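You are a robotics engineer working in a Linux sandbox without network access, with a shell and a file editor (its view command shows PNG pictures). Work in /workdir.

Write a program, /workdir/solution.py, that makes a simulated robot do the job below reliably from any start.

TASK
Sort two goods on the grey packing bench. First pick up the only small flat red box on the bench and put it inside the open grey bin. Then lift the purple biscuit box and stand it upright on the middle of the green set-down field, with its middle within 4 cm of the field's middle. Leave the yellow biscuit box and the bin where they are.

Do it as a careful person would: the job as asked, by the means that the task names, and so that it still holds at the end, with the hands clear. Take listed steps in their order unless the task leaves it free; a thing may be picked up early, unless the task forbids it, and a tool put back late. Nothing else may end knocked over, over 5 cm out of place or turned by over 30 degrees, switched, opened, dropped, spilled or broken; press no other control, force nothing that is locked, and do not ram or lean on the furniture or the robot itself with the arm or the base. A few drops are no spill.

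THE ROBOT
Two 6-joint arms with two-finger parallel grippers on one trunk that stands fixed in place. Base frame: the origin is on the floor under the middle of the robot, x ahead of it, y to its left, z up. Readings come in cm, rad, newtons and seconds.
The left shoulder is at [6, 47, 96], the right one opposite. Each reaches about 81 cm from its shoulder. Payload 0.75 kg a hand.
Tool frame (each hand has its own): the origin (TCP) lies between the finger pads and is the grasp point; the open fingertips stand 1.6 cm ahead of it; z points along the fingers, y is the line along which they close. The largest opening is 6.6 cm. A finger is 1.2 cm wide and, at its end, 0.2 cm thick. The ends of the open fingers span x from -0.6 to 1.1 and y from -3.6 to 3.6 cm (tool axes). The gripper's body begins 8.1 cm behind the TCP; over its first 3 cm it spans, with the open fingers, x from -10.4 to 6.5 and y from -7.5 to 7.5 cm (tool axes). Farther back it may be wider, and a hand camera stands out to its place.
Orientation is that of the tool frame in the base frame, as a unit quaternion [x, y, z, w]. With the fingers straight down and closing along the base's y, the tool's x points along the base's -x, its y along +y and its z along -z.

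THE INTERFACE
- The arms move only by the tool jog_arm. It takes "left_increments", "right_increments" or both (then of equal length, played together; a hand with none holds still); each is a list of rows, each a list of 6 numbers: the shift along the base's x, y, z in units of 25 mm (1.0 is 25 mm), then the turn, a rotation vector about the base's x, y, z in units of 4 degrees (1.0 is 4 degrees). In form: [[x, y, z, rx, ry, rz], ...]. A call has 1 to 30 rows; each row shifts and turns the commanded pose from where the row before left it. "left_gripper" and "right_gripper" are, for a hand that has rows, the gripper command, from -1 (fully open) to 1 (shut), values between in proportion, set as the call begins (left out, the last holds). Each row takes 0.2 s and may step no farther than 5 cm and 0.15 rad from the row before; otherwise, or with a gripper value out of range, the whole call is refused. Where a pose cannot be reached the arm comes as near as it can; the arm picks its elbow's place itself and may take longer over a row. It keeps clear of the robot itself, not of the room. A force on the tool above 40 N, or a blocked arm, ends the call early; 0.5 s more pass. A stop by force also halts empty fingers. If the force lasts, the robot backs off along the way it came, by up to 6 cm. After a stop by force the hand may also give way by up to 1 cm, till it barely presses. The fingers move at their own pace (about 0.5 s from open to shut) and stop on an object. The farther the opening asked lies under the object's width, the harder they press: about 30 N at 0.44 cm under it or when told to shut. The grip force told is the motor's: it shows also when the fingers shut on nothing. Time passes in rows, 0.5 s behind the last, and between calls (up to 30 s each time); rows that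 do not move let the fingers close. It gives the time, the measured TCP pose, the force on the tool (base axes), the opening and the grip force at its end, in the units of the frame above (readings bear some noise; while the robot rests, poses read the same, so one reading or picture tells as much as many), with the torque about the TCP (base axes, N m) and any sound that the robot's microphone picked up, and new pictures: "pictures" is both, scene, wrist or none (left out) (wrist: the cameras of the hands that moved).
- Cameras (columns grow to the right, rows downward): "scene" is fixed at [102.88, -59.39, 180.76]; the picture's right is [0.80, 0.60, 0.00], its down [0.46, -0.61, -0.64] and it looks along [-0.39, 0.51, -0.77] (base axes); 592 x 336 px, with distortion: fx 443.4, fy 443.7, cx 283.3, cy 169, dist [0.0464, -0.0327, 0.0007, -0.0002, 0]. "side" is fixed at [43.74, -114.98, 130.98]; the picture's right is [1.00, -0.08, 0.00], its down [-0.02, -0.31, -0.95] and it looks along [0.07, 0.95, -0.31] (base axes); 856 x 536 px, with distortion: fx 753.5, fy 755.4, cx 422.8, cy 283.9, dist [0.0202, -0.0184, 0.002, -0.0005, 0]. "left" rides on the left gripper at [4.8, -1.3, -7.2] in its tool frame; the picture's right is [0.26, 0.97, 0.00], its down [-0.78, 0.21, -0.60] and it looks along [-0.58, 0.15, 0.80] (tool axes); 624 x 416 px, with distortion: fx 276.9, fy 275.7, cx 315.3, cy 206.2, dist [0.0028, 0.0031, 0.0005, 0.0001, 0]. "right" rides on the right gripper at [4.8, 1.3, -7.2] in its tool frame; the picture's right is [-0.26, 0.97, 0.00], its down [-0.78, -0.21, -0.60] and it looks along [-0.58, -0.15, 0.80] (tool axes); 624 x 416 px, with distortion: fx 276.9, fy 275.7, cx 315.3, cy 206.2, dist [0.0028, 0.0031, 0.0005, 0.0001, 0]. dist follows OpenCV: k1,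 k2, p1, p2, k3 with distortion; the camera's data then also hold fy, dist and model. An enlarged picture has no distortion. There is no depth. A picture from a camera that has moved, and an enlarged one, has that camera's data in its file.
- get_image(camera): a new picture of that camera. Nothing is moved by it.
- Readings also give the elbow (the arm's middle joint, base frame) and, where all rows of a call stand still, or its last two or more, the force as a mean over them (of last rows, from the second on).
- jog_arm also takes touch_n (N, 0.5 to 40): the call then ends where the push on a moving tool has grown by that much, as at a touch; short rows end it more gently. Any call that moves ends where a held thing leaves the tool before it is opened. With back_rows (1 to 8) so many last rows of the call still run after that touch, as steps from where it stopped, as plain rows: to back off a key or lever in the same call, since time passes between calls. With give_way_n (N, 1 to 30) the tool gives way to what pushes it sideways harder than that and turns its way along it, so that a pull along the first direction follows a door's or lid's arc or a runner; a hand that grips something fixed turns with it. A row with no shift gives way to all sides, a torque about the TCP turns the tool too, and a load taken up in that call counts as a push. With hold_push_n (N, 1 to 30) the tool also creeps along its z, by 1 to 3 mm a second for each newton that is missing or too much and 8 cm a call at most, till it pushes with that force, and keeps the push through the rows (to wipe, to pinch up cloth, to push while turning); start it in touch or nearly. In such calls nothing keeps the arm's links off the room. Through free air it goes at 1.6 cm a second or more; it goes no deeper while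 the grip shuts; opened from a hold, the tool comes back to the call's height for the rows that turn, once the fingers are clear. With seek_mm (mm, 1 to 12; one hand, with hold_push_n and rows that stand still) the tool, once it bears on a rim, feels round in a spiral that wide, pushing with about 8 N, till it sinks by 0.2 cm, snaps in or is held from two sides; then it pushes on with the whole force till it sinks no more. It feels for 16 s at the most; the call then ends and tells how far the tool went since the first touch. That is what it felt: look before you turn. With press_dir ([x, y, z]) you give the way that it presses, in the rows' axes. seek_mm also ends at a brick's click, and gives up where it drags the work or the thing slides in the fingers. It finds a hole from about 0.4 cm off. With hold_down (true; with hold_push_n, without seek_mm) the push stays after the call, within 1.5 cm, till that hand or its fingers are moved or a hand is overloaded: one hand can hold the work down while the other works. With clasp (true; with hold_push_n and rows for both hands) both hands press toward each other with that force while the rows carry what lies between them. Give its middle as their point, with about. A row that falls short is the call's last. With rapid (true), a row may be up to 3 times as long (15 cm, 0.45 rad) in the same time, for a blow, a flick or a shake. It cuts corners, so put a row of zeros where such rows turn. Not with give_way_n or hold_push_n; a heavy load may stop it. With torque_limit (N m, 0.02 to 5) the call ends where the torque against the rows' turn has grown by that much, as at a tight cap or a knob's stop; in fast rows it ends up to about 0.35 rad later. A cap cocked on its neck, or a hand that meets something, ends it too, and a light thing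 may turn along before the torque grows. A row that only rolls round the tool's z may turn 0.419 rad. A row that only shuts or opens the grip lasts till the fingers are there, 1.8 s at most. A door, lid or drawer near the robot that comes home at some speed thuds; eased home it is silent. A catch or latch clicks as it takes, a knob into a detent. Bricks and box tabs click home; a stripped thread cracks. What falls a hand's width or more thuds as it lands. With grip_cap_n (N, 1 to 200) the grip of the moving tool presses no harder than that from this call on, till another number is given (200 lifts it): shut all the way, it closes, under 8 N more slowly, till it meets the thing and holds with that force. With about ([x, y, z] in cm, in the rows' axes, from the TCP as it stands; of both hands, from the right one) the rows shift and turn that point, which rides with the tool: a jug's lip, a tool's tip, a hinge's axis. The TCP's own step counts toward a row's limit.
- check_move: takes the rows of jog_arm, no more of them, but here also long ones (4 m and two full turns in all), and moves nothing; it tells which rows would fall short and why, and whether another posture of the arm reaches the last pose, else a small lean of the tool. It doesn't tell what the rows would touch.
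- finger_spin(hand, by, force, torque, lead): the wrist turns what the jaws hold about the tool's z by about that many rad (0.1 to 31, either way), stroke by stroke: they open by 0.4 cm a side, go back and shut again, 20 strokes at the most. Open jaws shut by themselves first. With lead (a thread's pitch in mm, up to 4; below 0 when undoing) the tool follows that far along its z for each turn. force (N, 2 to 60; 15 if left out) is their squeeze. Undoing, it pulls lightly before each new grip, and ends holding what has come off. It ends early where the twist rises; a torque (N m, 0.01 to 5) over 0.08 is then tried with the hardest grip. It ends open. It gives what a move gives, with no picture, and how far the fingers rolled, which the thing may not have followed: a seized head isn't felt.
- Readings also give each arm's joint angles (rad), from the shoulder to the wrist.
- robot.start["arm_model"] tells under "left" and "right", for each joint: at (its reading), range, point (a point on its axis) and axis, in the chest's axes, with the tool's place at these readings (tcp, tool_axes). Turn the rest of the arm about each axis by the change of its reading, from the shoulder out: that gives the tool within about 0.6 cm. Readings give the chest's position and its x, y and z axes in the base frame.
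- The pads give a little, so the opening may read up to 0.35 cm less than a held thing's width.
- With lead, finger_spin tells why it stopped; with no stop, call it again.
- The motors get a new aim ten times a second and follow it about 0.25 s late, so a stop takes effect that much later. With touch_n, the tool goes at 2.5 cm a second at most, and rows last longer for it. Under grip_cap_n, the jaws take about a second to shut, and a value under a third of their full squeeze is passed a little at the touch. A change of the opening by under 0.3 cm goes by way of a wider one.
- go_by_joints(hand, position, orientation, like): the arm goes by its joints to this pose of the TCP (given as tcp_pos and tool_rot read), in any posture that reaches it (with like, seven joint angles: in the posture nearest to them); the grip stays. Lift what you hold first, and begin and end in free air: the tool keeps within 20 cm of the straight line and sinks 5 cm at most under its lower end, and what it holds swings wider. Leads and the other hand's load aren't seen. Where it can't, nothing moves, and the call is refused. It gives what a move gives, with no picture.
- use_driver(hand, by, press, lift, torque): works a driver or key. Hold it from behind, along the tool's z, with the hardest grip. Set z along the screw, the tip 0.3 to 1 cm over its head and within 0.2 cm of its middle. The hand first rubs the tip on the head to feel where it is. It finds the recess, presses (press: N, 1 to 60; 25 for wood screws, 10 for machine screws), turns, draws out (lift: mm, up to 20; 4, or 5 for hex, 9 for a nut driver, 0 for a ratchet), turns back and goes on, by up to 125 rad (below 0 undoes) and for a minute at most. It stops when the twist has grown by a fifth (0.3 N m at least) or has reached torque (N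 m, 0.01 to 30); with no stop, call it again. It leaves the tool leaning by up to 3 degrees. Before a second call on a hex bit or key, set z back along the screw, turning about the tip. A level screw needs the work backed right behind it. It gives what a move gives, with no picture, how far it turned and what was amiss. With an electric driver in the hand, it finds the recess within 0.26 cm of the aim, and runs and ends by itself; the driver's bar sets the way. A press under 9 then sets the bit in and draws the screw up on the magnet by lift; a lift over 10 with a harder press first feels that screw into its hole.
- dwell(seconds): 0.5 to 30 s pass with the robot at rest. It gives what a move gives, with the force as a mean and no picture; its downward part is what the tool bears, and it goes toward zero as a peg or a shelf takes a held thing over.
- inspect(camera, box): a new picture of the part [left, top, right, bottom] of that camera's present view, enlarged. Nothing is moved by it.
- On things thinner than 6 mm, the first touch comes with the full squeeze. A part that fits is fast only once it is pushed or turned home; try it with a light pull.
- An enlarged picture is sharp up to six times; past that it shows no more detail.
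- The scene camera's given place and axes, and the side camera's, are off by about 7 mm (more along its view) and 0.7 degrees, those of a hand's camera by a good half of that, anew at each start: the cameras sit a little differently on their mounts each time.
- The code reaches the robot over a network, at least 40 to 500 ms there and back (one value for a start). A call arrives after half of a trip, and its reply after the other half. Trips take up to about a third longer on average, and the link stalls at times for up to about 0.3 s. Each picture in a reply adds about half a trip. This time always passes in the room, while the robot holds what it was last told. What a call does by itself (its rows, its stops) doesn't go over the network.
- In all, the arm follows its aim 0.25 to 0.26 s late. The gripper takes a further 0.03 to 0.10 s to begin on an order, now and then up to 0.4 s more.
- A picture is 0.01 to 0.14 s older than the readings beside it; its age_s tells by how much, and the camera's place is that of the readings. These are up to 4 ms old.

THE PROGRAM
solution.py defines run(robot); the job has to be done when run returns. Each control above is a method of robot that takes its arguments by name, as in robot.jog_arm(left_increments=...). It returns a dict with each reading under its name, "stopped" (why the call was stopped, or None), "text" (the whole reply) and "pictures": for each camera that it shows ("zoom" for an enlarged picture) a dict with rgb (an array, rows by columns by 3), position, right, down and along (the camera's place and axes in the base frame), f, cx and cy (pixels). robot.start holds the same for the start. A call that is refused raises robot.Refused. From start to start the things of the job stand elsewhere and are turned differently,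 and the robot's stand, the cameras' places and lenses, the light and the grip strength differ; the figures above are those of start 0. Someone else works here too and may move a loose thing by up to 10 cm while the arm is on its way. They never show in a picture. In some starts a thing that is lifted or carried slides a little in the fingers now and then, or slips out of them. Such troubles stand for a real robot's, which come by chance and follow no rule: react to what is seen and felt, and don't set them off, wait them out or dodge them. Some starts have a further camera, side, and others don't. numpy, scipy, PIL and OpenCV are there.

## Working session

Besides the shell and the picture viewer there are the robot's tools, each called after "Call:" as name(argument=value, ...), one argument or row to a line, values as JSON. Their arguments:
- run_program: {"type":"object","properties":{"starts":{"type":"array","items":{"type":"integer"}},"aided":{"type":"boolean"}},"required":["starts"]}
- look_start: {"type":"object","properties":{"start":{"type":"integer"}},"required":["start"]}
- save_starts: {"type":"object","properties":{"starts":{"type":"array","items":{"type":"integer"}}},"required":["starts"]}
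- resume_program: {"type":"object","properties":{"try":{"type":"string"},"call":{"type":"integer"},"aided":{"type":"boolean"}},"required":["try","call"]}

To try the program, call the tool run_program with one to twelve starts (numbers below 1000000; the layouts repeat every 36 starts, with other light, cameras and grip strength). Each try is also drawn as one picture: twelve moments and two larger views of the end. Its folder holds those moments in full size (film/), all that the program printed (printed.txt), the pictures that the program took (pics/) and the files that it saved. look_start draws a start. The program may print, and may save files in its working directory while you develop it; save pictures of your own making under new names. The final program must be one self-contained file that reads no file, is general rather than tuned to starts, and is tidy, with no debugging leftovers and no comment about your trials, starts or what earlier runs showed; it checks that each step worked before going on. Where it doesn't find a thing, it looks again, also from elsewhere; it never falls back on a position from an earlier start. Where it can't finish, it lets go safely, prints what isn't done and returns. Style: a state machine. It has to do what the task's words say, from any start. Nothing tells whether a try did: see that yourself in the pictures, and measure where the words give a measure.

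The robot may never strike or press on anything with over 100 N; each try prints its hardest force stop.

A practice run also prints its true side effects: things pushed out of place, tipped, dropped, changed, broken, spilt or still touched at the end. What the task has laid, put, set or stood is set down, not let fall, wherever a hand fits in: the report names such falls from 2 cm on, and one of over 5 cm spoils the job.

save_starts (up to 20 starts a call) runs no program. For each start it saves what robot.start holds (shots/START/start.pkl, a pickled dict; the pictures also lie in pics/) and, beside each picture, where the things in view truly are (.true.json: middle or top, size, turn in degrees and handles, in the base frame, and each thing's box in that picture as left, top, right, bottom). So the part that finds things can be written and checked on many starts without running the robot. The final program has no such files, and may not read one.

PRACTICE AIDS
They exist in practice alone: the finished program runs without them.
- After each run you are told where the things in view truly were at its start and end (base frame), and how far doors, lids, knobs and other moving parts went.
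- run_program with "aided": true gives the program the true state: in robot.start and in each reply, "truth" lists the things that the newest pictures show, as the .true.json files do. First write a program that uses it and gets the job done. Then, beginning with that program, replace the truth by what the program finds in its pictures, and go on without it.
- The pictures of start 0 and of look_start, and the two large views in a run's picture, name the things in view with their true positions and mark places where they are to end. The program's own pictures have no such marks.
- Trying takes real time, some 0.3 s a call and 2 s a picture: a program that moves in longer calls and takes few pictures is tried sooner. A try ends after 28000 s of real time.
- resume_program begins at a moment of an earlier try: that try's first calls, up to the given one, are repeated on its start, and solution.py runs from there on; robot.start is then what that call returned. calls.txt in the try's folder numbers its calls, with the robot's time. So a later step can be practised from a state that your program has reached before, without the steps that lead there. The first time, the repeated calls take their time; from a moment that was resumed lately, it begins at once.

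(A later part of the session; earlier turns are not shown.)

```bash
cd /workdir; for s in 2049 2022 2025; do echo == $s; awk '/STATE grip_biscuit/{f=1} f' runs/031_start$s/trace.txt | grep -v " n1 at" | cut -c1-210 | head -64; done
```

```text
== 2049
STATE grip_biscuit #74 t=134
  plan move_biscuit right cost 0.7 at [ 40.2  -19.45  84.5 ] z [ 0.5  -0.02 -0.87] grip [0.  0.  2.5] [ 0.5   0.   -0.87] box [ 40.2  -19.45  82.  ] yaw -2 tilt 0.0
  plan move_biscuit right cost 0.6 at [ 64.06 -23.6   84.5 ] z [ 0.5  -0.   -0.87] grip [0.  0.  2.5] [ 0.5   0.   -0.87] box [ 64.06 -23.6   82.  ] yaw -0 tilt 0.0
   #76 152 r n26 at [ 37.66 -19.53  95.66] err [-0.06 -0.19 -0.11] dq [-1 -3  8 -3 -2 -3] way +++--- F [-0.6, -0.4, 5.2] o 6.6
  refit #77 right ['biscuit'] [ 40.18 -18.93  81.9 ] yaw -3 tilt 0.7 d [-0.01  0.52 -0.1 ] match [1.] [88] mount [ 0.35 -0.02 -0.2 ]
  reframe scene [-0.02  0.31 -0.06] now [0.03 0.71 0.  ]
  compare_cameras #78 [1.] [106]
   #79 155 r n7 at [ 36.97 -18.79  89.92] err [-0.03 -0.02 -0.2 ] dq [ 0  4  3 -3 -4  6] way +++--+ F [1.4, 1.8, 6.4] o 6.6
  refit #82 right ['biscuit'] [ 40.11 -18.9   81.91] yaw -3 tilt 0.9 d [-0.07  0.03  0.01] match [1.] [59] mount [ 0.36 -0.02 -0.24]
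  feel None
   #92 fingers right 0.0 5.83 19.7
   #93 169 r n8 at [ 40.27 -18.87  90.64] err [-0.07 -0.08 -0.3 ] dq [-2  5  2  7 -1 -6] way ---++- F [0.4, 1.3, -11.2] o 5.83
STATE check_lift #93 t=169
  hold #94 biscuit UNSOUND d [-0.05 -0.01  0.08] [-0.06 -0.67 -0.11] [1.] [11] o 5.83 down [-0.48  0.    0.87]
STATE stand_biscuit #94 t=169
  plan stand right cost 0.5 at [ 64.03 -23.29  84.5 ] z [ 0.5  -0.   -0.87] grip [-0.   0.   2.5] [ 0.5   0.   -0.87] box [ 64.03 -23.29  82.  ] yaw -0 tilt 0.0
   !! jog_arm stopped in row 11 (right hand): the held thing left the tool; the commanded pose is now the measured one time: 172.4 left_tcp_pos: [27.67, 53.91, 113.83] left_tool_rot: [-0.154, 0.987, 0.01, 0.044
stand_biscuit: the right arm was stopped: stopped in row 11 (right hand): the held thing left the tool; the commanded pose is now the measured one
STATE recover #95 t=172
   swing right [ 2  0  2 11  3 -1]
   #99 fingers right 6.6 6.59 0.0
   #100 180 r n8 at [ 58.63 -22.72  94.74] err [-0.09  0.09 -0.23] dq [ 1  3  2  6 -1  3] way +-++++ F [20.4, 10.5, -1.0] o 6.59
   #101 183 r n9 at [ 58.57 -22.56 103.09] err [-0.05  0.16  0.35] dq [ 2 -4 -4  3  1 -5] way +--++- F [0.3, 0.2, -8.3] o 6.59
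   #102 189 r n30 at [ 27.99 -53.8  113.52] err [-0.03  0.02 -0.2 ] dq [-4  3  4  5  2  0] way --++++ F [10.9, -2.8, 6.6] o 6.59
STATE survey #102 t=189
  goods #106 scene {'biscuit': '[ 54.55 -22.13  82.  ] yaw 3 tilt 0.0'}
  find_bin #106 [45.46 21.05 81.25] yaw 67 tilt 0.0 q 0.87
STATE grip_biscuit #106 t=189
  plan move_biscuit right cost 0.7 at [ 54.55 -22.13  84.5 ] z [ 0.5   0.03 -0.87] grip [0.  0.  2.5] [ 0.5   0.   -0.87] box [ 54.55 -22.13  82.  ] yaw 3 tilt 0.0
  plan move_biscuit right cost 0.3 at [ 64.03 -23.29  84.5 ] z [ 0.5  -0.   -0.87] grip [0.  0.  2.5] [ 0.5   0.   -0.87] box [ 64.03 -23.29  82.  ] yaw -0 tilt 0.0
   #107 204 r n29 at [ 52.23 -22.04  96.  ] err [0.15 0.22 0.23] dq [  4   3 -11  -6   4   6] way ++---- F [-11.9, -9.0, -1.3] o 6.59
  refit #108 right ['biscuit'] [ 54.83 -22.03  81.95] yaw 2 tilt 0.5 d [ 0.28  0.1  -0.05] match [1.] [88] mount [ 0.36 -0.02 -0.24]
  reframe scene [ 0.15  0.06 -0.03] now [0.18 0.77 0.  ]
  compare_cameras #109 [0.99] [104]
   #110 207 r n7 at [ 51.64 -22.11  90.13] err [ 0.04  0.09 -0.03] dq [ 1  3 -3 -2  1  1] way +++--+ F [0.1, 0.4, 5.5] o 6.59
  refit #111 right ['biscuit'] [ 54.78 -22.    81.93] yaw 2 tilt 0.4 d [-0.04  0.02 -0.02] match [1.] [59] mount [ 0.36 -0.02 -0.24]
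  feel None
   #121 fingers right 0.0 5.84 19.7
   !! jog_arm stopped in row 8 (right hand): the held thing left the tool; the commanded pose is now the measured one time: 220.3 left_tcp_pos: [27.66, 53.91, 113.81] left_tool_rot: [-0.154, 0.987, 0.01, 0.045]
grip_biscuit: the right arm was stopped: stopped in row 8 (right hand): the held thing left the tool; the commanded pose is now the measured one
STATE recover #122 t=220
   swing right [ 0  0  3 10  0  0]
   #126 fingers right 6.6 6.59 0.0
   #127 228 r n7 at [ 51.87 -22.22  95.57] err [-0.11 -0.04 -0.16] dq [ 1  1  2 -2  3  0] way +-+++- F [15.7, 10.1, -1.7] o 6.59
   #128 230 r n9 at [ 51.83 -22.   103.74] err [-0.03  0.22  0.17] dq [ 4  1 -7  0  4  0] way +--++- F [1.8, 0.1, -8.0] o 6.59
   #129 237 r n29 at [ 28.02 -53.76 113.58] err [ 0.    0.05 -0.13] dq [2 3 2 0 2 0] way --++++ F [11.5, -2.1, 6.9] o 6.59
STATE survey #129 t=237
  goods #133 scene {'biscuit': '[ 55.42 -21.99  82.  ] yaw 2 tilt 0.0'}
  find_bin #133 [45.83 20.89 81.25] yaw 67 tilt 0.0 q 0.87
STATE grip_biscuit #133 t=237
  plan move_biscuit right cost 1.0 at [ 55.42 -21.99  84.5 ] z [ 0.5   0.02 -0.87] grip [0.  0.  2.5] [ 0.5   0.   -0.87] box [ 55.42 -21.99  82.  ] yaw 2 tilt 0.0
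  plan move_biscuit right cost 0.4 at [ 64.18 -23.23  84.5 ] z [ 0.5  -0.   -0.87] grip [0.  0.  2.5] [ 0.5   0.   -0.87] box [ 64.18 -23.23  82.  ] yaw -0 tilt 0.0
   #134 250 r n29 at [ 53.07 -21.79  96.1 ] err [0.12 0.29 0.33] dq [ 3  0 -8 -2 -2  5] way ++---- F [-10.3, -6.7, 1.4] o 6.59
  refit #135 right ['biscuit'] [ 55.43 -21.9   81.9 ] yaw 1 tilt 0.8 d [ 0.02  0.09 -0.1 ] match [1.] [88] mount [ 0.35 -0.02 -0.2 ]
  reframe scene [ 0.01  0.05 -0.06] now [0.19 0.83 0.  ]
  compare_cameras #136 [1.] [105]
   #137 254 r n8 at [ 52.22 -21.88  90.1 ] err [-0.05  0.11 -0.03] dq [ 4  0  1 -6 -2  5] way +++--+ F [2.1, 0.5, 6.3] o 6.59
  refit #140 right ['biscuit'] [ 55.43 -21.94  81.89] yaw 2 tilt 0.8 d [-0.01 -0.04 -0.01] match [1.] [59] mount [ 0.36 -0.02 -0.24]
  feel None
   #150 fingers right 0.0 5.82 20.2
   #151 268 r n8 at [ 55.53 -22.08  90.42] err [-0.03 -0.18 -0.38] dq [-2  5  3 -2  0  3] way ---++- F [2.7, 1.3, -11.1] o 5.82
STATE check_lift #151 t=268
  hold #152 biscuit UNSOUND d [-0.02 -0.02  0.03] [-0.11  0.27 -0.19] [1.] [11] o 5.82 down [-0.48  0.    0.88]
STATE stand_biscuit #152 t=268
== 2022
STATE grip_biscuit #62 t=107
  plan move_biscuit right cost 0.6 at [ 28.82 -18.88  84.5 ] z [-0.46  0.19 -0.87] grip [0.  0.  2.5] [-0.5   0.   -0.87] box [ 28.82 -18.88  82.  ] yaw -23 tilt 0.0
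  plan move_biscuit right cost 0.6 at [ 55.6  -11.45  84.5 ] z [ 0.13  0.48 -0.87] grip [0.  0.  2.5] [-0.5   0.   -0.87] box [ 55.6  -11.45  82.  ] yaw -105 tilt 0.0
   #63 119 r n17 at [ 27.05 -18.14  95.3 ] err [-0.1   0.04 -0.06] dq [ 3 -3  5  0 -6  1] way ++++-+ F [0.9, -0.8, 5.7] o 6.58
  refit #64 right ['biscuit'] [ 27.29 -18.96  82.08] yaw -22 tilt 1.4 d [-1.52 -0.08  0.08] match [0.94] [83] mount [-0.68 -0.06  0.15]
  reframe scene [-1.   -0.01  0.05] now [2.2  0.54 0.  ]
  compare_cameras #65 [0.69] [68]
   #66 123 r n8 at [ 30.29 -20.42  90.18] err [ 0.02 -0.02 -0.07] dq [ 2  1 -1 -6 -1  7] way -++--- F [-0.8, 0.6, 6.0] o 6.58
  refit #67 right ['biscuit'] [ 27.21 -19.33  81.96] yaw -23 tilt 1.9 d [-0.09 -0.38 -0.12] match [1.] [55] mount [-0.68 -0.06  0.15]
  refit #70 right ['biscuit'] [ 27.28 -19.29  82.01] yaw -23 tilt 2.2 d [0.07 0.04 0.05] match [1.] [55] mount [-0.65 -0.07  0.13]
  feel None
   #80 fingers right 0.0 5.85 17.2
   !! jog_arm stopped in row 8 (right hand): the held thing left the tool; the commanded pose is now the measured one time: 140.9 left_tcp_pos: [27.82, 53.81, 113.73] left_tool_rot: [-0.148, 0.988, 0.005, 0.05]
grip_biscuit: the right arm was stopped: stopped in row 8 (right hand): the held thing left the tool; the commanded pose is now the measured one
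STATE recover #81 t=141
   swing right [1 0 3 4 0 0]
   #85 fingers right 6.6 6.6 0.1
   #86 149 r n8 at [ 29.5  -20.72  95.89] err [ 0.   -0.13 -0.22] dq [-1  4  2 -5  0  1] way ----++ F [1.0, 1.2, -9.0] o 6.6
   #87 151 r n9 at [ 29.66 -20.85 103.79] err [ 0.15 -0.13 -0.1 ] dq [-5  1  1 -1 -2  0] way ---+++ F [2.1, 2.4, -8.5] o 6.6
   #88 155 r n16 at [ 27.84 -53.88 113.7 ] err [-0.18 -0.07 -0.01] dq [-5  1 -1  0  9 -9] way --+-+- F [10.8, -1.9, 7.7] o 6.6
STATE survey #88 t=155
  goods #92 scene {'biscuit': '[ 27.17 -18.31  82.  ] yaw -25 tilt 0.0'}
  find_bin #92 [34.33 16.73 81.25] yaw 176 tilt 0.0 q 0.90
STATE grip_biscuit #92 t=155
  plan move_biscuit right cost 0.6 at [ 27.17 -18.31  84.5 ] z [-0.45  0.21 -0.87] grip [0.  0.  2.5] [-0.5   0.   -0.87] box [ 27.17 -18.31  82.  ] yaw -25 tilt 0.0
  plan move_biscuit right cost 0.6 at [ 54.6  -11.46  84.5 ] z [ 0.13  0.48 -0.87] grip [0.  0.  2.5] [-0.5   0.   -0.87] box [ 54.6  -11.46  82.  ] yaw -105 tilt 0.0
   #93 169 r n18 at [ 25.59 -17.56  95.33] err [ 0.07 -0.   -0.03] dq [ 1  1 -1 -4 -2  1] way ++++-+ F [0.3, -0.8, 5.5] o 6.6
  refit #94 right ['biscuit'] [ 26.57 -18.32  82.  ] yaw -24 tilt 1.8 d [-0.61 -0.01  0.  ] match [0.94] [83] mount [-0.67 -0.06  0.15]
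  reframe scene [-0.4  -0.01  0.  ] now [1.8  0.53 0.  ]
  compare_cameras #95 [0.98] [98]
   #96 173 r n8 at [ 29.52 -20.03  90.07] err [ 0.   -0.09 -0.08] dq [-2 -2  6  1 -6 -1] way -+++-- F [-1.9, 0.6, 4.5] o 6.6
  refit #100 right ['biscuit'] [ 27.64 -17.22  81.92] yaw -24 tilt 1.8 d [ 1.07  1.11 -0.09] match [0.02] [1] mount [-0.66 -0.07  0.12]
grip_biscuit: the purple box is no longer where the right hand saw it
STATE recover #100 t=176
   #103 182 r n8 at [ 32.24 -21.26  95.33] err [ 0.    0.01 -0.07] dq [ 0  4 -2  1  2 -5] way ----++ F [1.2, 2.0, -8.4] o 6.6
   #104 184 r n9 at [ 32.28 -21.29 103.4 ] err [ 0.04 -0.03  0.07] dq [ 1 -1 -3 -5  2  2] way ---+++ F [0.8, 2.0, -7.5] o 6.6
   #105 188 r n16 at [ 27.94 -53.91 113.56] err [-0.08 -0.1  -0.16] dq [ -5   5   1   0   6 -10] way --+-+- F [11.2, -2.3, 6.4] o 6.6
STATE survey #105 t=188
  goods #109 scene {'biscuit': '[ 28.67 -25.31  82.  ] yaw -25 tilt 0.0'}
  find_bin #109 [34.19 16.64 81.25] yaw 175 tilt 0.0 q 0.90
STATE grip_biscuit #109 t=188
  plan move_biscuit right cost 0.5 at [ 28.67 -25.31  84.5 ] z [-0.45  0.21 -0.87] grip [0.  0.  2.5] [-0.5   0.   -0.87] box [ 28.67 -25.31  82.  ] yaw -25 tilt 0.0
  plan move_biscuit right cost 1.0 at [ 54.2  -11.47  84.5 ] z [ 0.25  0.43 -0.87] grip [0.  0.  2.5] [-0.5   0.   -0.87] box [ 54.2  -11.47  82.  ] yaw -120 tilt 0.0
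   #110 199 r n16 at [ 27.07 -24.55  95.29] err [ 0.05 -0.   -0.07] dq [-2  1  2  2 -4 -3] way ++++-+ F [0.8, -0.5, 5.8] o 6.6
  refit #111 right ['biscuit'] [ 28.54 -25.38  81.97] yaw -24 tilt 2.0 d [-0.13 -0.06 -0.03] match [0.98] [86] mount [-0.68 -0.06  0.15]
  reframe scene [-0.15 -0.02 -0.02] now [1.64 0.51 0.  ]
  compare_cameras #112 [0.75] [76]
   #113 203 r n8 at [ 31.52 -27.22  90.09] err [ 0.1  -0.24 -0.06] dq [-4  0  1 -7 -1 -6] way -+---- F [-11.7, -3.4, 1.7] o 6.6
  refit #115 right ['biscuit'] [ 28.53 -25.81  81.93] yaw -25 tilt 2.4 d [-0.01 -0.44 -0.04] match [1.] [56] mount [-0.68 -0.06  0.15]
  refit #120 right ['biscuit'] [ 28.54 -25.83  81.96] yaw -25 tilt 2.6 d [ 0.01 -0.02  0.03] match [1.] [55] mount [-0.68 -0.06  0.15]
  refit #123 right ['biscuit'] [ 28.52 -25.82  81.95] yaw -25 tilt 2.8 d [-0.02  0.02 -0.01] match [1.] [55] mount [-0.68 -0.06  0.15]
  feel None
   #133 fingers right 0.0 5.85 18.1
   #134 225 r n8 at [ 28.3  -25.94  90.81] err [-0.14  0.03 -0.16] dq [ 2  2  5  2 -4 -2] way +---++ F [1.3, 1.2, -12.0] o 5.85
STATE check_lift #134 t=225
  hold #135 biscuit UNSOUND d [-0.06 -0.03  0.1 ] [-0.24 -1.19 -0.22] [1.] [9] o 5.85 down [-0.5  -0.05  0.86]
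STATE stand_biscuit #135 t=225
  plan stand right cost 1.0 at [ 54.04 -11.49  84.5 ] z [ 0.13  0.48 -0.87] grip [0.  0.  2.5] [-0.5   0.   -0.87] box [ 54.04 -11.49  82.  ] yaw -105 tilt 0.0
   #136 230 r n15 at [ 54.15 -11.45  91.15] err [0.11 0.03 0.15] dq [ 0 -1 -2  0 -3 -4] way ++---+ F [-18.7, -11.2, -2.0] o 5.85
  hold #137 biscuit UNSOUND d [-0.26 -0.03  0.47] [-0.19  1.29 -0.19] [1.] [11] o 5.85 down [-0.5  -0.01  0.86]
  reframe scene [ 1.63 -0.66  0.  ] now [ 3.27 -0.14  0.  ]
  compare_load #138 scene [(0.93, 94), (0.92, 93), (0.93, 94), (0.93, 94), (0.93, 94)]
   #139 233 r n4 at [ 55.77 -12.22  90.02] err [ 0.09 -0.07  0.02] dq [-2  2 -4  1  3 -6] way -+-++- F [-21.2, -10.5, -2.7] o 5.85
  feel 4.793621726013876
== 2025
STATE grip_biscuit #88 t=128
  plan move_biscuit left cost 2.0 at [50.1   1.58 84.5 ] z [ 0.43 -0.26 -0.87] grip [2.  0.  2.5] [-0.5   0.   -0.87] box [51.82  0.55 82.  ] yaw 149 tilt 0.0
  plan move_biscuit left cost 2.1 at [43.03 -3.64 84.5 ] z [ 0.43 -0.25 -0.87] grip [2.  0.  2.5] [-0.5   0.   -0.87] box [44.76 -4.64 82.  ] yaw 150 tilt 0.0
   #90 167 l n34 at [50.62  1.32 97.75] err [0.04 0.03 0.22] dq [-1 -3  0  6  0 -2] way -+-+-+ F [-18.2, 21.7, -4.3] o 6.59
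  refit #91 left ['biscuit'] [51.86 -1.32 81.87] yaw 148 tilt 1.1 d [ 0.05 -1.87 -0.13] match [1.] [88] mount [-0.46  0.03  0.31]
  reframe scene [ 0.02 -1.1  -0.08] now [-1.62  0.66  0.  ]
  compare_cameras #92 [0.97] [107]
   #93 170 l n9 at [47.51  1.38 90.16] err [-0.03 -0.11  0.02] dq [-2  1 -2  4 -1 -5] way --++-- F [17.3, -20.8, -1.2] o 6.59
  refit #94 left ['biscuit'] [52.23 -0.79 81.77] yaw 149 tilt 1.3 d [ 0.37  0.53 -0.1 ] match [1.] [44] mount [-0.46  0.03  0.31]
  refit #97 left ['biscuit'] [52.23 -0.78 81.74] yaw 149 tilt 1.3 d [-0.    0.   -0.02] match [1.] [49] mount [-0.46  0.03  0.31]
  feel None
   #107 fingers left 0.0 5.82 19.4
   #108 185 l n8 at [50.65  0.46 90.17] err [-0.15  0.24 -0.71] dq [ 2  4 10 -6  1  4] way +---++ F [-2.3, 2.2, -10.2] o 5.83
STATE check_lift #108 t=185
  hold #109 biscuit  d [-2.83  0.03  3.44] [0.03 0.56 0.38] [0.98] [51] o 5.83 down [-0.48 -0.01  0.88]
The purple box has slid in the fingers and is put back.
   !! jog_arm stopped in row 1 (left hand): the held thing left the tool; the commanded pose is now the measured one time: 188.5 left_tcp_pos: [51.66, -0.11, 90.49] left_tool_rot: [0.935, -0.25, 0.24, 0.075] le
check_lift: the left arm was stopped: stopped in row 1 (left hand): the held thing left the tool; the commanded pose is now the measured one
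STATE recover #111 t=188
   swing left [ 0  1 11  4 -2  0]
   #114 fingers left 6.6 6.63 0.0
   #116 196 l n7 at [49.08  1.83 95.25] err [-0.07  0.06 -0.01] dq [-1 -2  3  4  2 -3] way --+++- F [20.1, -22.3, 0.8] o 6.63
   #117 198 l n9 at [ 48.79   1.57 103.24] err [-0.28 -0.26 -0.01] dq [-5 -5 10 -3 -8  1] way -+--++ F [-21.0, 25.4, -12.1] o 6.63
   #119 207 l n34 at [ 28.09  53.77 113.62] err [ 0.08 -0.04 -0.09] dq [ 0  5 -1 -3  2  3] way +-+-+- F [10.6, 1.7, 7.5] o 6.63
STATE survey #119 t=207
  goods #123 scene {'biscuit': '[51.14 -0.11 82.  ] yaw -30 tilt 0.0'}
  find_bin #123 [51.18 25.16 81.25] yaw 30 tilt 0.0 q 0.88
STATE grip_biscuit #123 t=207
  plan move_biscuit left cost 1.7 at [49.41  0.88 84.5 ] z [ 0.43 -0.25 -0.87] grip [-2.   0.   2.5] [ 0.5   0.   -0.87] box [51.14 -0.11 82.  ] yaw -30 tilt 0.0
  plan move_biscuit left cost 1.8 at [43.05 -4.74 84.5 ] z [ 0.43 -0.25 -0.87] grip [-2.   0.   2.5] [ 0.5   0.   -0.87] box [44.78 -5.74 82.  ] yaw -30 tilt 0.0
   #125 246 l n33 at [50.04  0.49 97.64] err [ 0.14 -0.12  0.12] dq [ -1   5 -10   5  -1  -2] way -+-+-+ F [-18.7, 23.3, -5.7] o 6.63
  refit #126 left ['biscuit'] [51.2  -0.8  81.75] yaw -31 tilt 0.9 d [ 0.06 -0.69 -0.25] match [1.] [88] mount [-0.46  0.03  0.31]
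  reframe scene [ 0.03 -0.41 -0.15] now [-1.59  0.25  0.  ]
  compare_cameras #127 [0.98] [108]
   #128 250 l n10 at [46.8   1.78 90.01] err [ 0.   -0.17  0.03] dq [-3  5 -9  5  5 -4] way --++-- F [18.2, -19.9, -2.1] o 6.63
  refit #130 left ['biscuit'] [49.69 -0.49 82.05] yaw -31 tilt 0.8 d [-1.51  0.31  0.3 ] match [0.04] [2] mount [-0.46  0.03  0.31]
grip_biscuit: the purple box is no longer where the left hand saw it
STATE recover #130 t=250
   #133 256 l n7 at [44.17  3.68 94.99] err [-0.09  0.17 -0.21] dq [ 0 -1  6  1  2 -4] way --+-+- F [15.5, -17.9, -0.2] o 6.63
   #134 258 l n9 at [ 44.08   3.55 103.36] err [-0.09 -0.13  0.38] dq [-2 -4 -4 -2  0  2] way ----++ F [-1.2, 1.8, -9.9] o 6.63
   #136 266 l n32 at [ 28.1   53.73 113.58] err [ 0.08 -0.08 -0.13] dq [ 0  3  2 -5 -1  5] way +-+-+- F [11.5, 1.3, 8.5] o 6.63
STATE survey #136 t=266
  goods #140 scene {'biscuit': '[57.19 -7.76 82.  ] yaw 150 tilt 0.0'}
  find_bin #140 [51.29 25.04 81.25] yaw 31 tilt 0.0 q 0.88
STATE grip_biscuit #140 t=266
  plan move_biscuit left cost 3.2 at [53.73 -5.74 84.5 ] z [ 0.7  -0.41 -0.59] grip [4.  0.  2.5] [-0.81  0.   -0.59] box [57.19 -7.76 82.  ] yaw 150 tilt 0.0
  plan move_biscuit left cost 2.3 at [41.35 -4.15 84.5 ] z [ 0.7  -0.4  -0.59] grip [4.  0.  2.5] [-0.81  0.   -0.59] box [44.81 -6.15 82.  ] yaw 150 tilt 0.0
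   #141 303 l n29 at [44.34 -0.45 90.68] err [ 0.07 -0.25  0.05] dq [ 0  5 -9  0 -3  2] way -+-+-- F [-7.8, 12.7, 4.6] o 6.63
  refit #142 left ['biscuit'] [58.19 -6.56 80.83] yaw 150 tilt 0.9 d [ 1.01  1.19 -1.17] match [1.] [80] mount [-0.46  0.03  0.31]
  reframe scene [ 0.6   0.71 -0.7 ] now [-0.98  0.96  0.  ]
  compare_cameras #143 [1.] [122]
   #144 306 l n6 at [48.67 -0.86 88.69] err [0.06 0.01 0.02] dq [  1   1  -4 -14   2  13] way ++---+ F [-12.1, 14.1, 3.8] o 6.63
  refit #145 left ['biscuit'] [58.29 -6.76 81.22] yaw 150 tilt 1.4 d [ 0.1  -0.19  0.39] match [1.] [77] mount [-0.46  0.03  0.31]
  refit #150 left ['biscuit'] [58.28 -6.81 81.38] yaw 150 tilt 1.7 d [-0.01 -0.05  0.16] match [1.] [78] mount [-0.46  0.03  0.31]
  feel None
   #162 fingers left 0.0 5.88 18.0
   #163 325 l n8 at [55.05 -4.72 89.76] err [ 0.07  0.12 -0.69] dq [ 2 11 -3 -6  3  4] way +---++ F [-1.9, 2.4, -11.3] o 5.88
STATE check_lift #163 t=325
  hold #164 biscuit  d [-0.53  0.01  0.04] [-0.07 -0.78  0.18] [1.] [32] o 5.88 down [0.8  0.03 0.6 ]
STATE stand_biscuit #164 t=325
  plan stand left cost 0.7 at [41.68 -3.29 84.16] z [ 0.69 -0.4  -0.6 ] grip [4.31 0.01 2.16] [-0.8  0.  -0.6] box [45.42 -5.44 82.  ] yaw 150 tilt 0.0
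   #165 328 l n7 at [41.59 -3.24 90.2 ] err [-0.09  0.06 -0.46] dq [  1   5   1 -18  -4  15] way --+++- F [11.0, -18.8, -8.3] o 5.88
  hold #166 biscuit  d [-0.01  0.01  0.01] [-0.1   0.01  0.06] [0.97] [31] o 5.88 down [0.79 0.   0.61]
  reframe scene [0.82 0.32 0.  ] now [-0.16  1.28  0.  ]
```

```bash
cd /workdir; cat src/a_geometry.py src/c_mount.py
```

```text
"""Put the flat red box into the grey bin, then stand the purple box on the green field.

The red box is wider than the jaws, so it is pinched across its thickness where it
overhangs, passed to the other hand if need be, and laid down in the bin. The purple
box is gripped across its width. Things are found with the fixed camera, and each
grip is lined up with the hand's own camera. Lengths are in cm, angles in rad.
"""
import itertools
from collections import namedtuple

import cv2
import numpy as np
from scipy.spatial.transform import Rotation

# ------------------------------------------------------------------ the work place

BENCH_Z = 76.5
RED_SIZE = np.array([11.5, 9.0, 2.0])
BISCUIT_SIZE = np.array([13.7, 6.0, 11.0])
BIN_SIZE = np.array([30.0, 20.0, 9.5])
BIN_WALL, BIN_FLOOR = 1.6, 0.5
FIELD_SIZE = np.array([28.0, 16.0, 0.0])
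AREA_LOW, AREA_HIGH = np.array([12.0, -70.0]), np.array([88.0, 70.0])
UP = np.array([0.0, 0.0, 1.0])

# ------------------------------------------------------------------------ geometry


def rot_x(a):
    c, s = np.cos(a), np.sin(a)
    return np.array([[1, 0, 0], [0, c, -s], [0, s, c]])


def rot_y(a):
    c, s = np.cos(a), np.sin(a)
    return np.array([[c, 0, s], [0, 1, 0], [-s, 0, c]])


def rot_z(a):
    c, s = np.cos(a), np.sin(a)
    return np.array([[c, -s, 0], [s, c, 0], [0, 0, 1]])


def rot(vector):
    return cv2.Rodrigues(np.asarray(vector, float))[0]


def turn_between(a, b):
    """The rotation vector, in base axes, that takes orientation a to b."""
    return Rotation.from_matrix(b @ a.T).as_rotvec()


def unit(v):
    return np.asarray(v, float) / np.linalg.norm(v)


def tool_axes(z, y):
    z = unit(z)
    y = unit(y - z * np.dot(y, z))
    return np.column_stack([np.cross(y, z), y, z])


class Pose:
    def __init__(self, p, R=np.eye(3)):
        self.p, self.R = np.asarray(p, float), np.asarray(R, float)

    def __matmul__(self, other):
        return other.at(self.p + self.R @ other.p, self.R @ other.R)

    def at(self, p, R):
        return Pose(p, R)

    def inverse(self):
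        return Pose(-self.R.T @ self.p, self.R.T)

    def shifted(self, shift):
        return self.at(self.p + shift, self.R)

    def backed(self, distance):
        """This pose, drawn back along its own z."""
        return self.shifted(-distance * self.R[:, 2])

    def to_base(self, points):
        return np.asarray(points, float) @ self.R.T + self.p

    def to_own(self, points):
        return (np.asarray(points, float) - self.p) @ self.R

    @property
    def yaw(self):
        return np.arctan2(self.R[1, 0], self.R[0, 0])


class Box(Pose):
    SIGNS = np.array(list(itertools.product((-0.5, 0.5), repeat=3)))

    def __init__(self, p, R, size):
        super().__init__(p, R)
        self.size = np.asarray(size, float)

    @classmethod
    def between(cls, low, high):
        low, high = np.asarray(low, float), np.asarray(high, float)
        return cls((low + high) / 2, np.eye(3), np.abs(high - low))

    @classmethod
    def standing(cls, xy, yaw, size, foot=BENCH_Z):
        return cls([xy[0], xy[1], foot + size[2] / 2], rot_z(yaw), size)

    def at(self, p, R):
        return Box(p, R, self.size)

    def grown(self, by):
        return Box(self.p, self.R, self.size + 2 * by)

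    def corners(self):
        return self.to_base(self.SIGNS * self.size)

    def edge_points(self, step=2.0):
        ticks = [np.linspace(-s / 2, s / 2, int(np.ceil(s / step)) + 1) for s in self.size]
        grid = np.array(list(itertools.product(*ticks)))
        return self.to_base(grid[np.isclose(np.abs(grid), self.size / 2).sum(1) >= 2])

    def distance(self, points):
        """Signed distance of each point from the box."""
        d = np.abs(self.to_own(points)) - self.size / 2
        return np.linalg.norm(np.maximum(d, 0), axis=-1) + np.minimum(d.max(-1), 0)

    def hides(self, eye, points, pad=0.0):
        """For each point, whether the box lies between it and the eye."""
        start = self.to_own(eye)
        way = self.to_own(points) - start
        way = np.where(np.abs(way) < 1e-9, 1e-9, way)
        half = self.size / 2 + pad
        a, b = (-half - start) / way, (half - start) / way
        enter, leave = np.minimum(a, b).max(-1), np.maximum(a, b).min(-1)
        return (enter < leave) & (enter < 1) & (leave > 0)


def clearance(points, solids):
    return min((solid.distance(points).min() for solid in solids), default=np.inf)


def bin_walls(tub):
    half = tub.size / 2
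    inner = half - [BIN_WALL, BIN_WALL, 0]
    walls = []
    for s in (1, -1):
        walls.append(Box.between([s * inner[0], -half[1], -half[2]], [s * half[0], half[1], half[2]]))
        walls.append(Box.between([-half[0], s * inner[1], -half[2]], [half[0], s * half[1], half[2]]))
    return [tub @ wall for wall in walls]


# ------------------------------------------------------------------------ the arms

SHOULDER = {"left": np.array([6.0, 47.0, 96.0]), "right": np.array([6.0, -47.0, 96.0])}
OTHER = {"left": "right", "right": "left"}
JOINT_SIGNS = {"left": np.array([-1.0, 1, 1, -1, 1, -1]), "right": np.ones(6)}
JOINT_LOW = np.array([-3.054, -1.815, 0.035, -3.054, -1.832, -3.054])
JOINT_HIGH = np.array([3.054, 1.221, 3.106, 3.054, 2.199, 3.054])
UPPER_ARM = np.array([5.955, 0.0, 30.0])
FOREARM, HAND_LENGTH, TIP, OPEN = 30.0, 20.0, 1.6, 6.6
WRIST_TO_TOOL = np.array([[0.0, 0, 1], [0, 1, 0], [-1, 0, 0]])
CROOK = np.arctan2(UPPER_ARM[0], UPPER_ARM[2])
LEAST_BEND = 0.38  # With a straighter elbow, friction reads as a force that stops the arm.
STRAIGHT_WRIST = 0.2  # With less bend than this, rows may spin the wrist the wrong way round.
PLATFORM = Box.between([-30, -62, 78.5], [17.5, 62, 83.3])
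BEHIND = Box.between([-60, -150, 60], [-18, 150, 200])  # The robot's mast, and the room behind it.
HAND_BODY = [Box.between([-2.5, -7.5, -11.1], [2.5, 7.5, -8.1]),
             Box.between([2.5, -2.6, -10.0], [6.5, 2.6, -7.0]),
             Box.between([-10.4, -2.4, -14.0], [-3.0, 2.4, -8.6]),
             Box.between([-3.3, -3.0, -22.5], [3.3, 3.0, -11.1])]
HAND_BODY_POINTS = np.vstack([part.edge_points() for part in HAND_BODY])
# Sections of a finger: z, least x, greatest x, and its back's distance from the pad.
FINGER = np.array([[1.6, -0.6, 1.1, 0.3], [0.0, -1.0, 1.4, 0.9], [-1.5, -1.5, 1.8, 1.4],
                   [-3.0, -2.0, 2.2, 2.0], [-4.5, -2.6, 2.6, 2.4], [-6.5, -2.6, 2.6, 2.6]])


def finger_points(opening, sides=(1, -1)):
    return np.array([[x, side * (opening / 2 + y), z] for side in sides
                     for z, x0, x1, back in FINGER for x in (x0, x1) for y in (0, back)])


def finger_solids(opening):
    return [Box.between([x0, side * opening / 2, z0], [x1, side * (opening / 2 + back), z1])
            for side in (1, -1)
            for z0, z1, x0, x1, back in ((1.6, -1.5, -1.2, 1.5, 1.1), (-1.5, -8.1, -2.5, 2.5, 2.5))]


def hand_points(opening):
    return np.vstack([HAND_BODY_POINTS, finger_points(opening)])


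def chain(side, q):
    """Tool pose, elbow and wrist for the joint angles q."""
    R = rot_z(q[0]) @ rot_y(q[1])
    elbow = SHOULDER[side] + R @ UPPER_ARM
    R = R @ rot_y(q[2] - np.pi / 2)
    wrist = elbow + FOREARM * R[:, 0]
    R = R @ rot_x(q[3]) @ rot_y(q[4]) @ rot_x(q[5])
    return Pose(wrist + HAND_LENGTH * R[:, 0], R @ WRIST_TO_TOOL), elbow, wrist


def tool_pose(side, q):
    return chain(side, q)[0]


def postures(side, pose, margin=0.0):
    """All joint angles that reach the pose and keep the margin from their ends."""
    wrist = pose.p - HAND_LENGTH * pose.R[:, 2] - SHOULDER[side]
    upper, span = np.linalg.norm(UPPER_ARM), np.linalg.norm(wrist)
    bend = (upper ** 2 + FOREARM ** 2 - span ** 2) / (2 * upper * FOREARM)
    if abs(bend) >= np.cos(LEAST_BEND + margin):
        return []
    waist = np.arctan2(wrist[1], wrist[0])
    shoulder = (np.arctan2(np.hypot(*wrist[:2]), wrist[2]) - CROOK
                - np.arccos((upper ** 2 + span ** 2 - FOREARM ** 2) / (2 * upper * span)))
    elbow = np.pi - np.arccos(bend) + CROOK
    M = (rot_z(waist) @ rot_y(shoulder + elbow - np.pi / 2)).T @ pose.R @ WRIST_TO_TOOL.T
    found = [np.array([waist, shoulder, elbow, np.arctan2(s * M[1, 0], -s * M[2, 0]),
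                       s * np.arccos(np.clip(M[0, 0], -1, 1)), np.arctan2(s * M[0, 1], s * M[0, 2])])
             for s in (1, -1)]
    return [q for q in found if (q > JOINT_LOW + margin).all() and (q < JOINT_HIGH - margin).all()]


def posture_near(side, pose, q, margin=0.0, within=1.2):
    """The joint angles for the pose that follow on from q without a flip of the wrist."""
    near = [s for s in postures(side, pose, margin) if np.abs(s - q).max() < within]
    return min(near, key=lambda s: np.abs(s - q).sum(), default=None)


def eased(steps):
    """Shares of a way of so many steps, with shorter ones at its two ends."""
    lengths = np.array([1.0] if steps < 1 else [0.5] + [1.0] * int(steps) + [0.5, 0.2])
    return lengths.cumsum() / lengths.sum()


def line(side, q, goal, step=1.2, bow=np.zeros(3)):
    """Joint angles, a step apart, that take the tool to the goal, straight or in a bow; None if it can't."""
    start = tool_pose(side, q)
    shift, turn = goal.p - start.p, turn_between(start.R, goal.R)
    path = []
    for share in eased(max(np.linalg.norm(shift) + 2 * np.linalg.norm(bow), 25 * np.linalg.norm(turn)) / step):
        place = start.p + share * shift + 4 * share * (1 - share) * bow
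        q = posture_near(side, Pose(place, rot(share * turn) @ start.R), q, 0.02, 0.6)
        if q is None:
            return None
        path.append(q)
    return path


def sweep(side, a, b):
    """Joint angles from a to b, close enough for one row each."""
    places = [tool_pose(side, q).p for q in np.linspace(a, b, 9)]
    length = np.linalg.norm(np.diff(places, axis=0), axis=1).sum()
    return [a + share * (b - a) for share in eased(max(length / 3.0, np.linalg.norm(b - a) / 0.11))]


def link(a, b, width):
    across = np.cross(UP, b - a)
    across = across if np.linalg.norm(across) > 1e-6 else np.array([0.0, 1.0, 0.0])
    return Box((a + b) / 2, tool_axes(b - a, across), [width, width, np.linalg.norm(b - a) + width / 2])


def shoulder_solid(side):
    return link(SHOULDER[side] - 12 * UP, SHOULDER[side], 13.0)


def arm_solids(side, q, opening):
    tool, elbow, wrist = chain(side, q)
    return ([shoulder_solid(side), link(SHOULDER[side], elbow, 8.0), link(elbow, wrist, 7.0)]
            + [tool @ part for part in HAND_BODY + finger_solids(opening)])


def forearm_points(elbow, wrist):
    """Points round the outer part of the forearm."""
    axes = link(elbow, wrist, 1.0).R
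    ring = 3.2 * np.array([axes[:, 0], -axes[:, 0], axes[:, 1], -axes[:, 1]])
    return (np.linspace(elbow, wrist, 8)[1:, None] + ring).reshape(-1, 3)


class HandCamera:
    """A hand's camera, whose seat on the tool is set right by where it sees the fingertips."""

    # The ends of the open fingers as a camera on the tool's +y side sees them: four corners
    # of each outline, carried along the line of sight into the plane of the tips.
    OUTLINES = np.array([[[0.39, 4.73], [0.89, 3.31], [0.0, 3.29], [-1.88, 3.98]],
                         [[0.38, -5.18], [0.89, -3.29], [-0.02, -3.28], [-2.07, -4.55]]])
    SHIFTS = np.stack(np.meshgrid(*[np.arange(-26, 26.1, 0.5)] * 2), -1).reshape(-1, 1, 2)

    def __init__(self, picture, tool):
        self.gains = white_balance(picture)
        self.given = self.mount = tool.inverse() @ View(picture, self.gains).pose
        self.outlines = np.dstack([self.OUTLINES * [1, np.sign(self.given.p[1])], np.full((2, 4), TIP)])
        self.evidence = np.zeros((2, len(self.SHIFTS)))
        self.in_tool = self.view(picture, Pose(np.zeros(3)), OPEN)

    def view(self, picture, tool, opening):
        """The picture placed in the room, with the parts that the fingers fill marked blind."""
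        view = View(picture, self.gains)
        if opening > OPEN - 0.08:
            self._learn_mount(view)
        view.pose = tool @ self.mount
        for side in (1, -1):
            points = finger_points(opening, [side])
            points = tool.to_base(np.vstack([points, points[-4:] - [0, 0, 1.6]]))
            view.blind |= view.cover(points[view.depth(points) > 0.6], pad=3)
        return view

    def _learn_mount(self, view):
        view.pose = self.given
        light = np.log(cv2.GaussianBlur(view.rgb.mean(-1), (0, 0), 0.8) + 80).astype(np.float32)
        slopes = np.dstack([cv2.Sobel(light, cv2.CV_32F, 1 - k, k) / 8 for k in (0, 1)])
        for evidence, outline in zip(self.evidence, view.project(self.outlines)):
            for a, b in zip(outline, outline[1:]):
                normal = unit((b - a)[::-1] * [1, -1])
                normal *= np.sign(normal @ (a - outline.mean(0)))
                edge = np.tanh(slopes @ normal / 0.2).astype(np.float32)
                places = (np.linspace(a, b, 16)[1:-1] + self.SHIFTS).astype(np.float32)
                evidence += cv2.remap(edge, places, None, cv2.INTER_LINEAR).mean(1)
        offsets = self.SHIFTS[self.evidence.argmax(1)].ravel()
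        tips = self.outlines[:, 1:3].mean(1)
        moves = np.column_stack([(view.project(tips - 0.01 * axis) - view.project(tips)).ravel() / 0.01
                                 for axis in np.eye(3)])
        shift = np.linalg.solve(moves.T @ moves + np.eye(3) * 4, moves.T @ offsets)
        if np.abs(moves @ shift - offsets).max() < 4:
            self.mount = self.given.shifted(shift)
```

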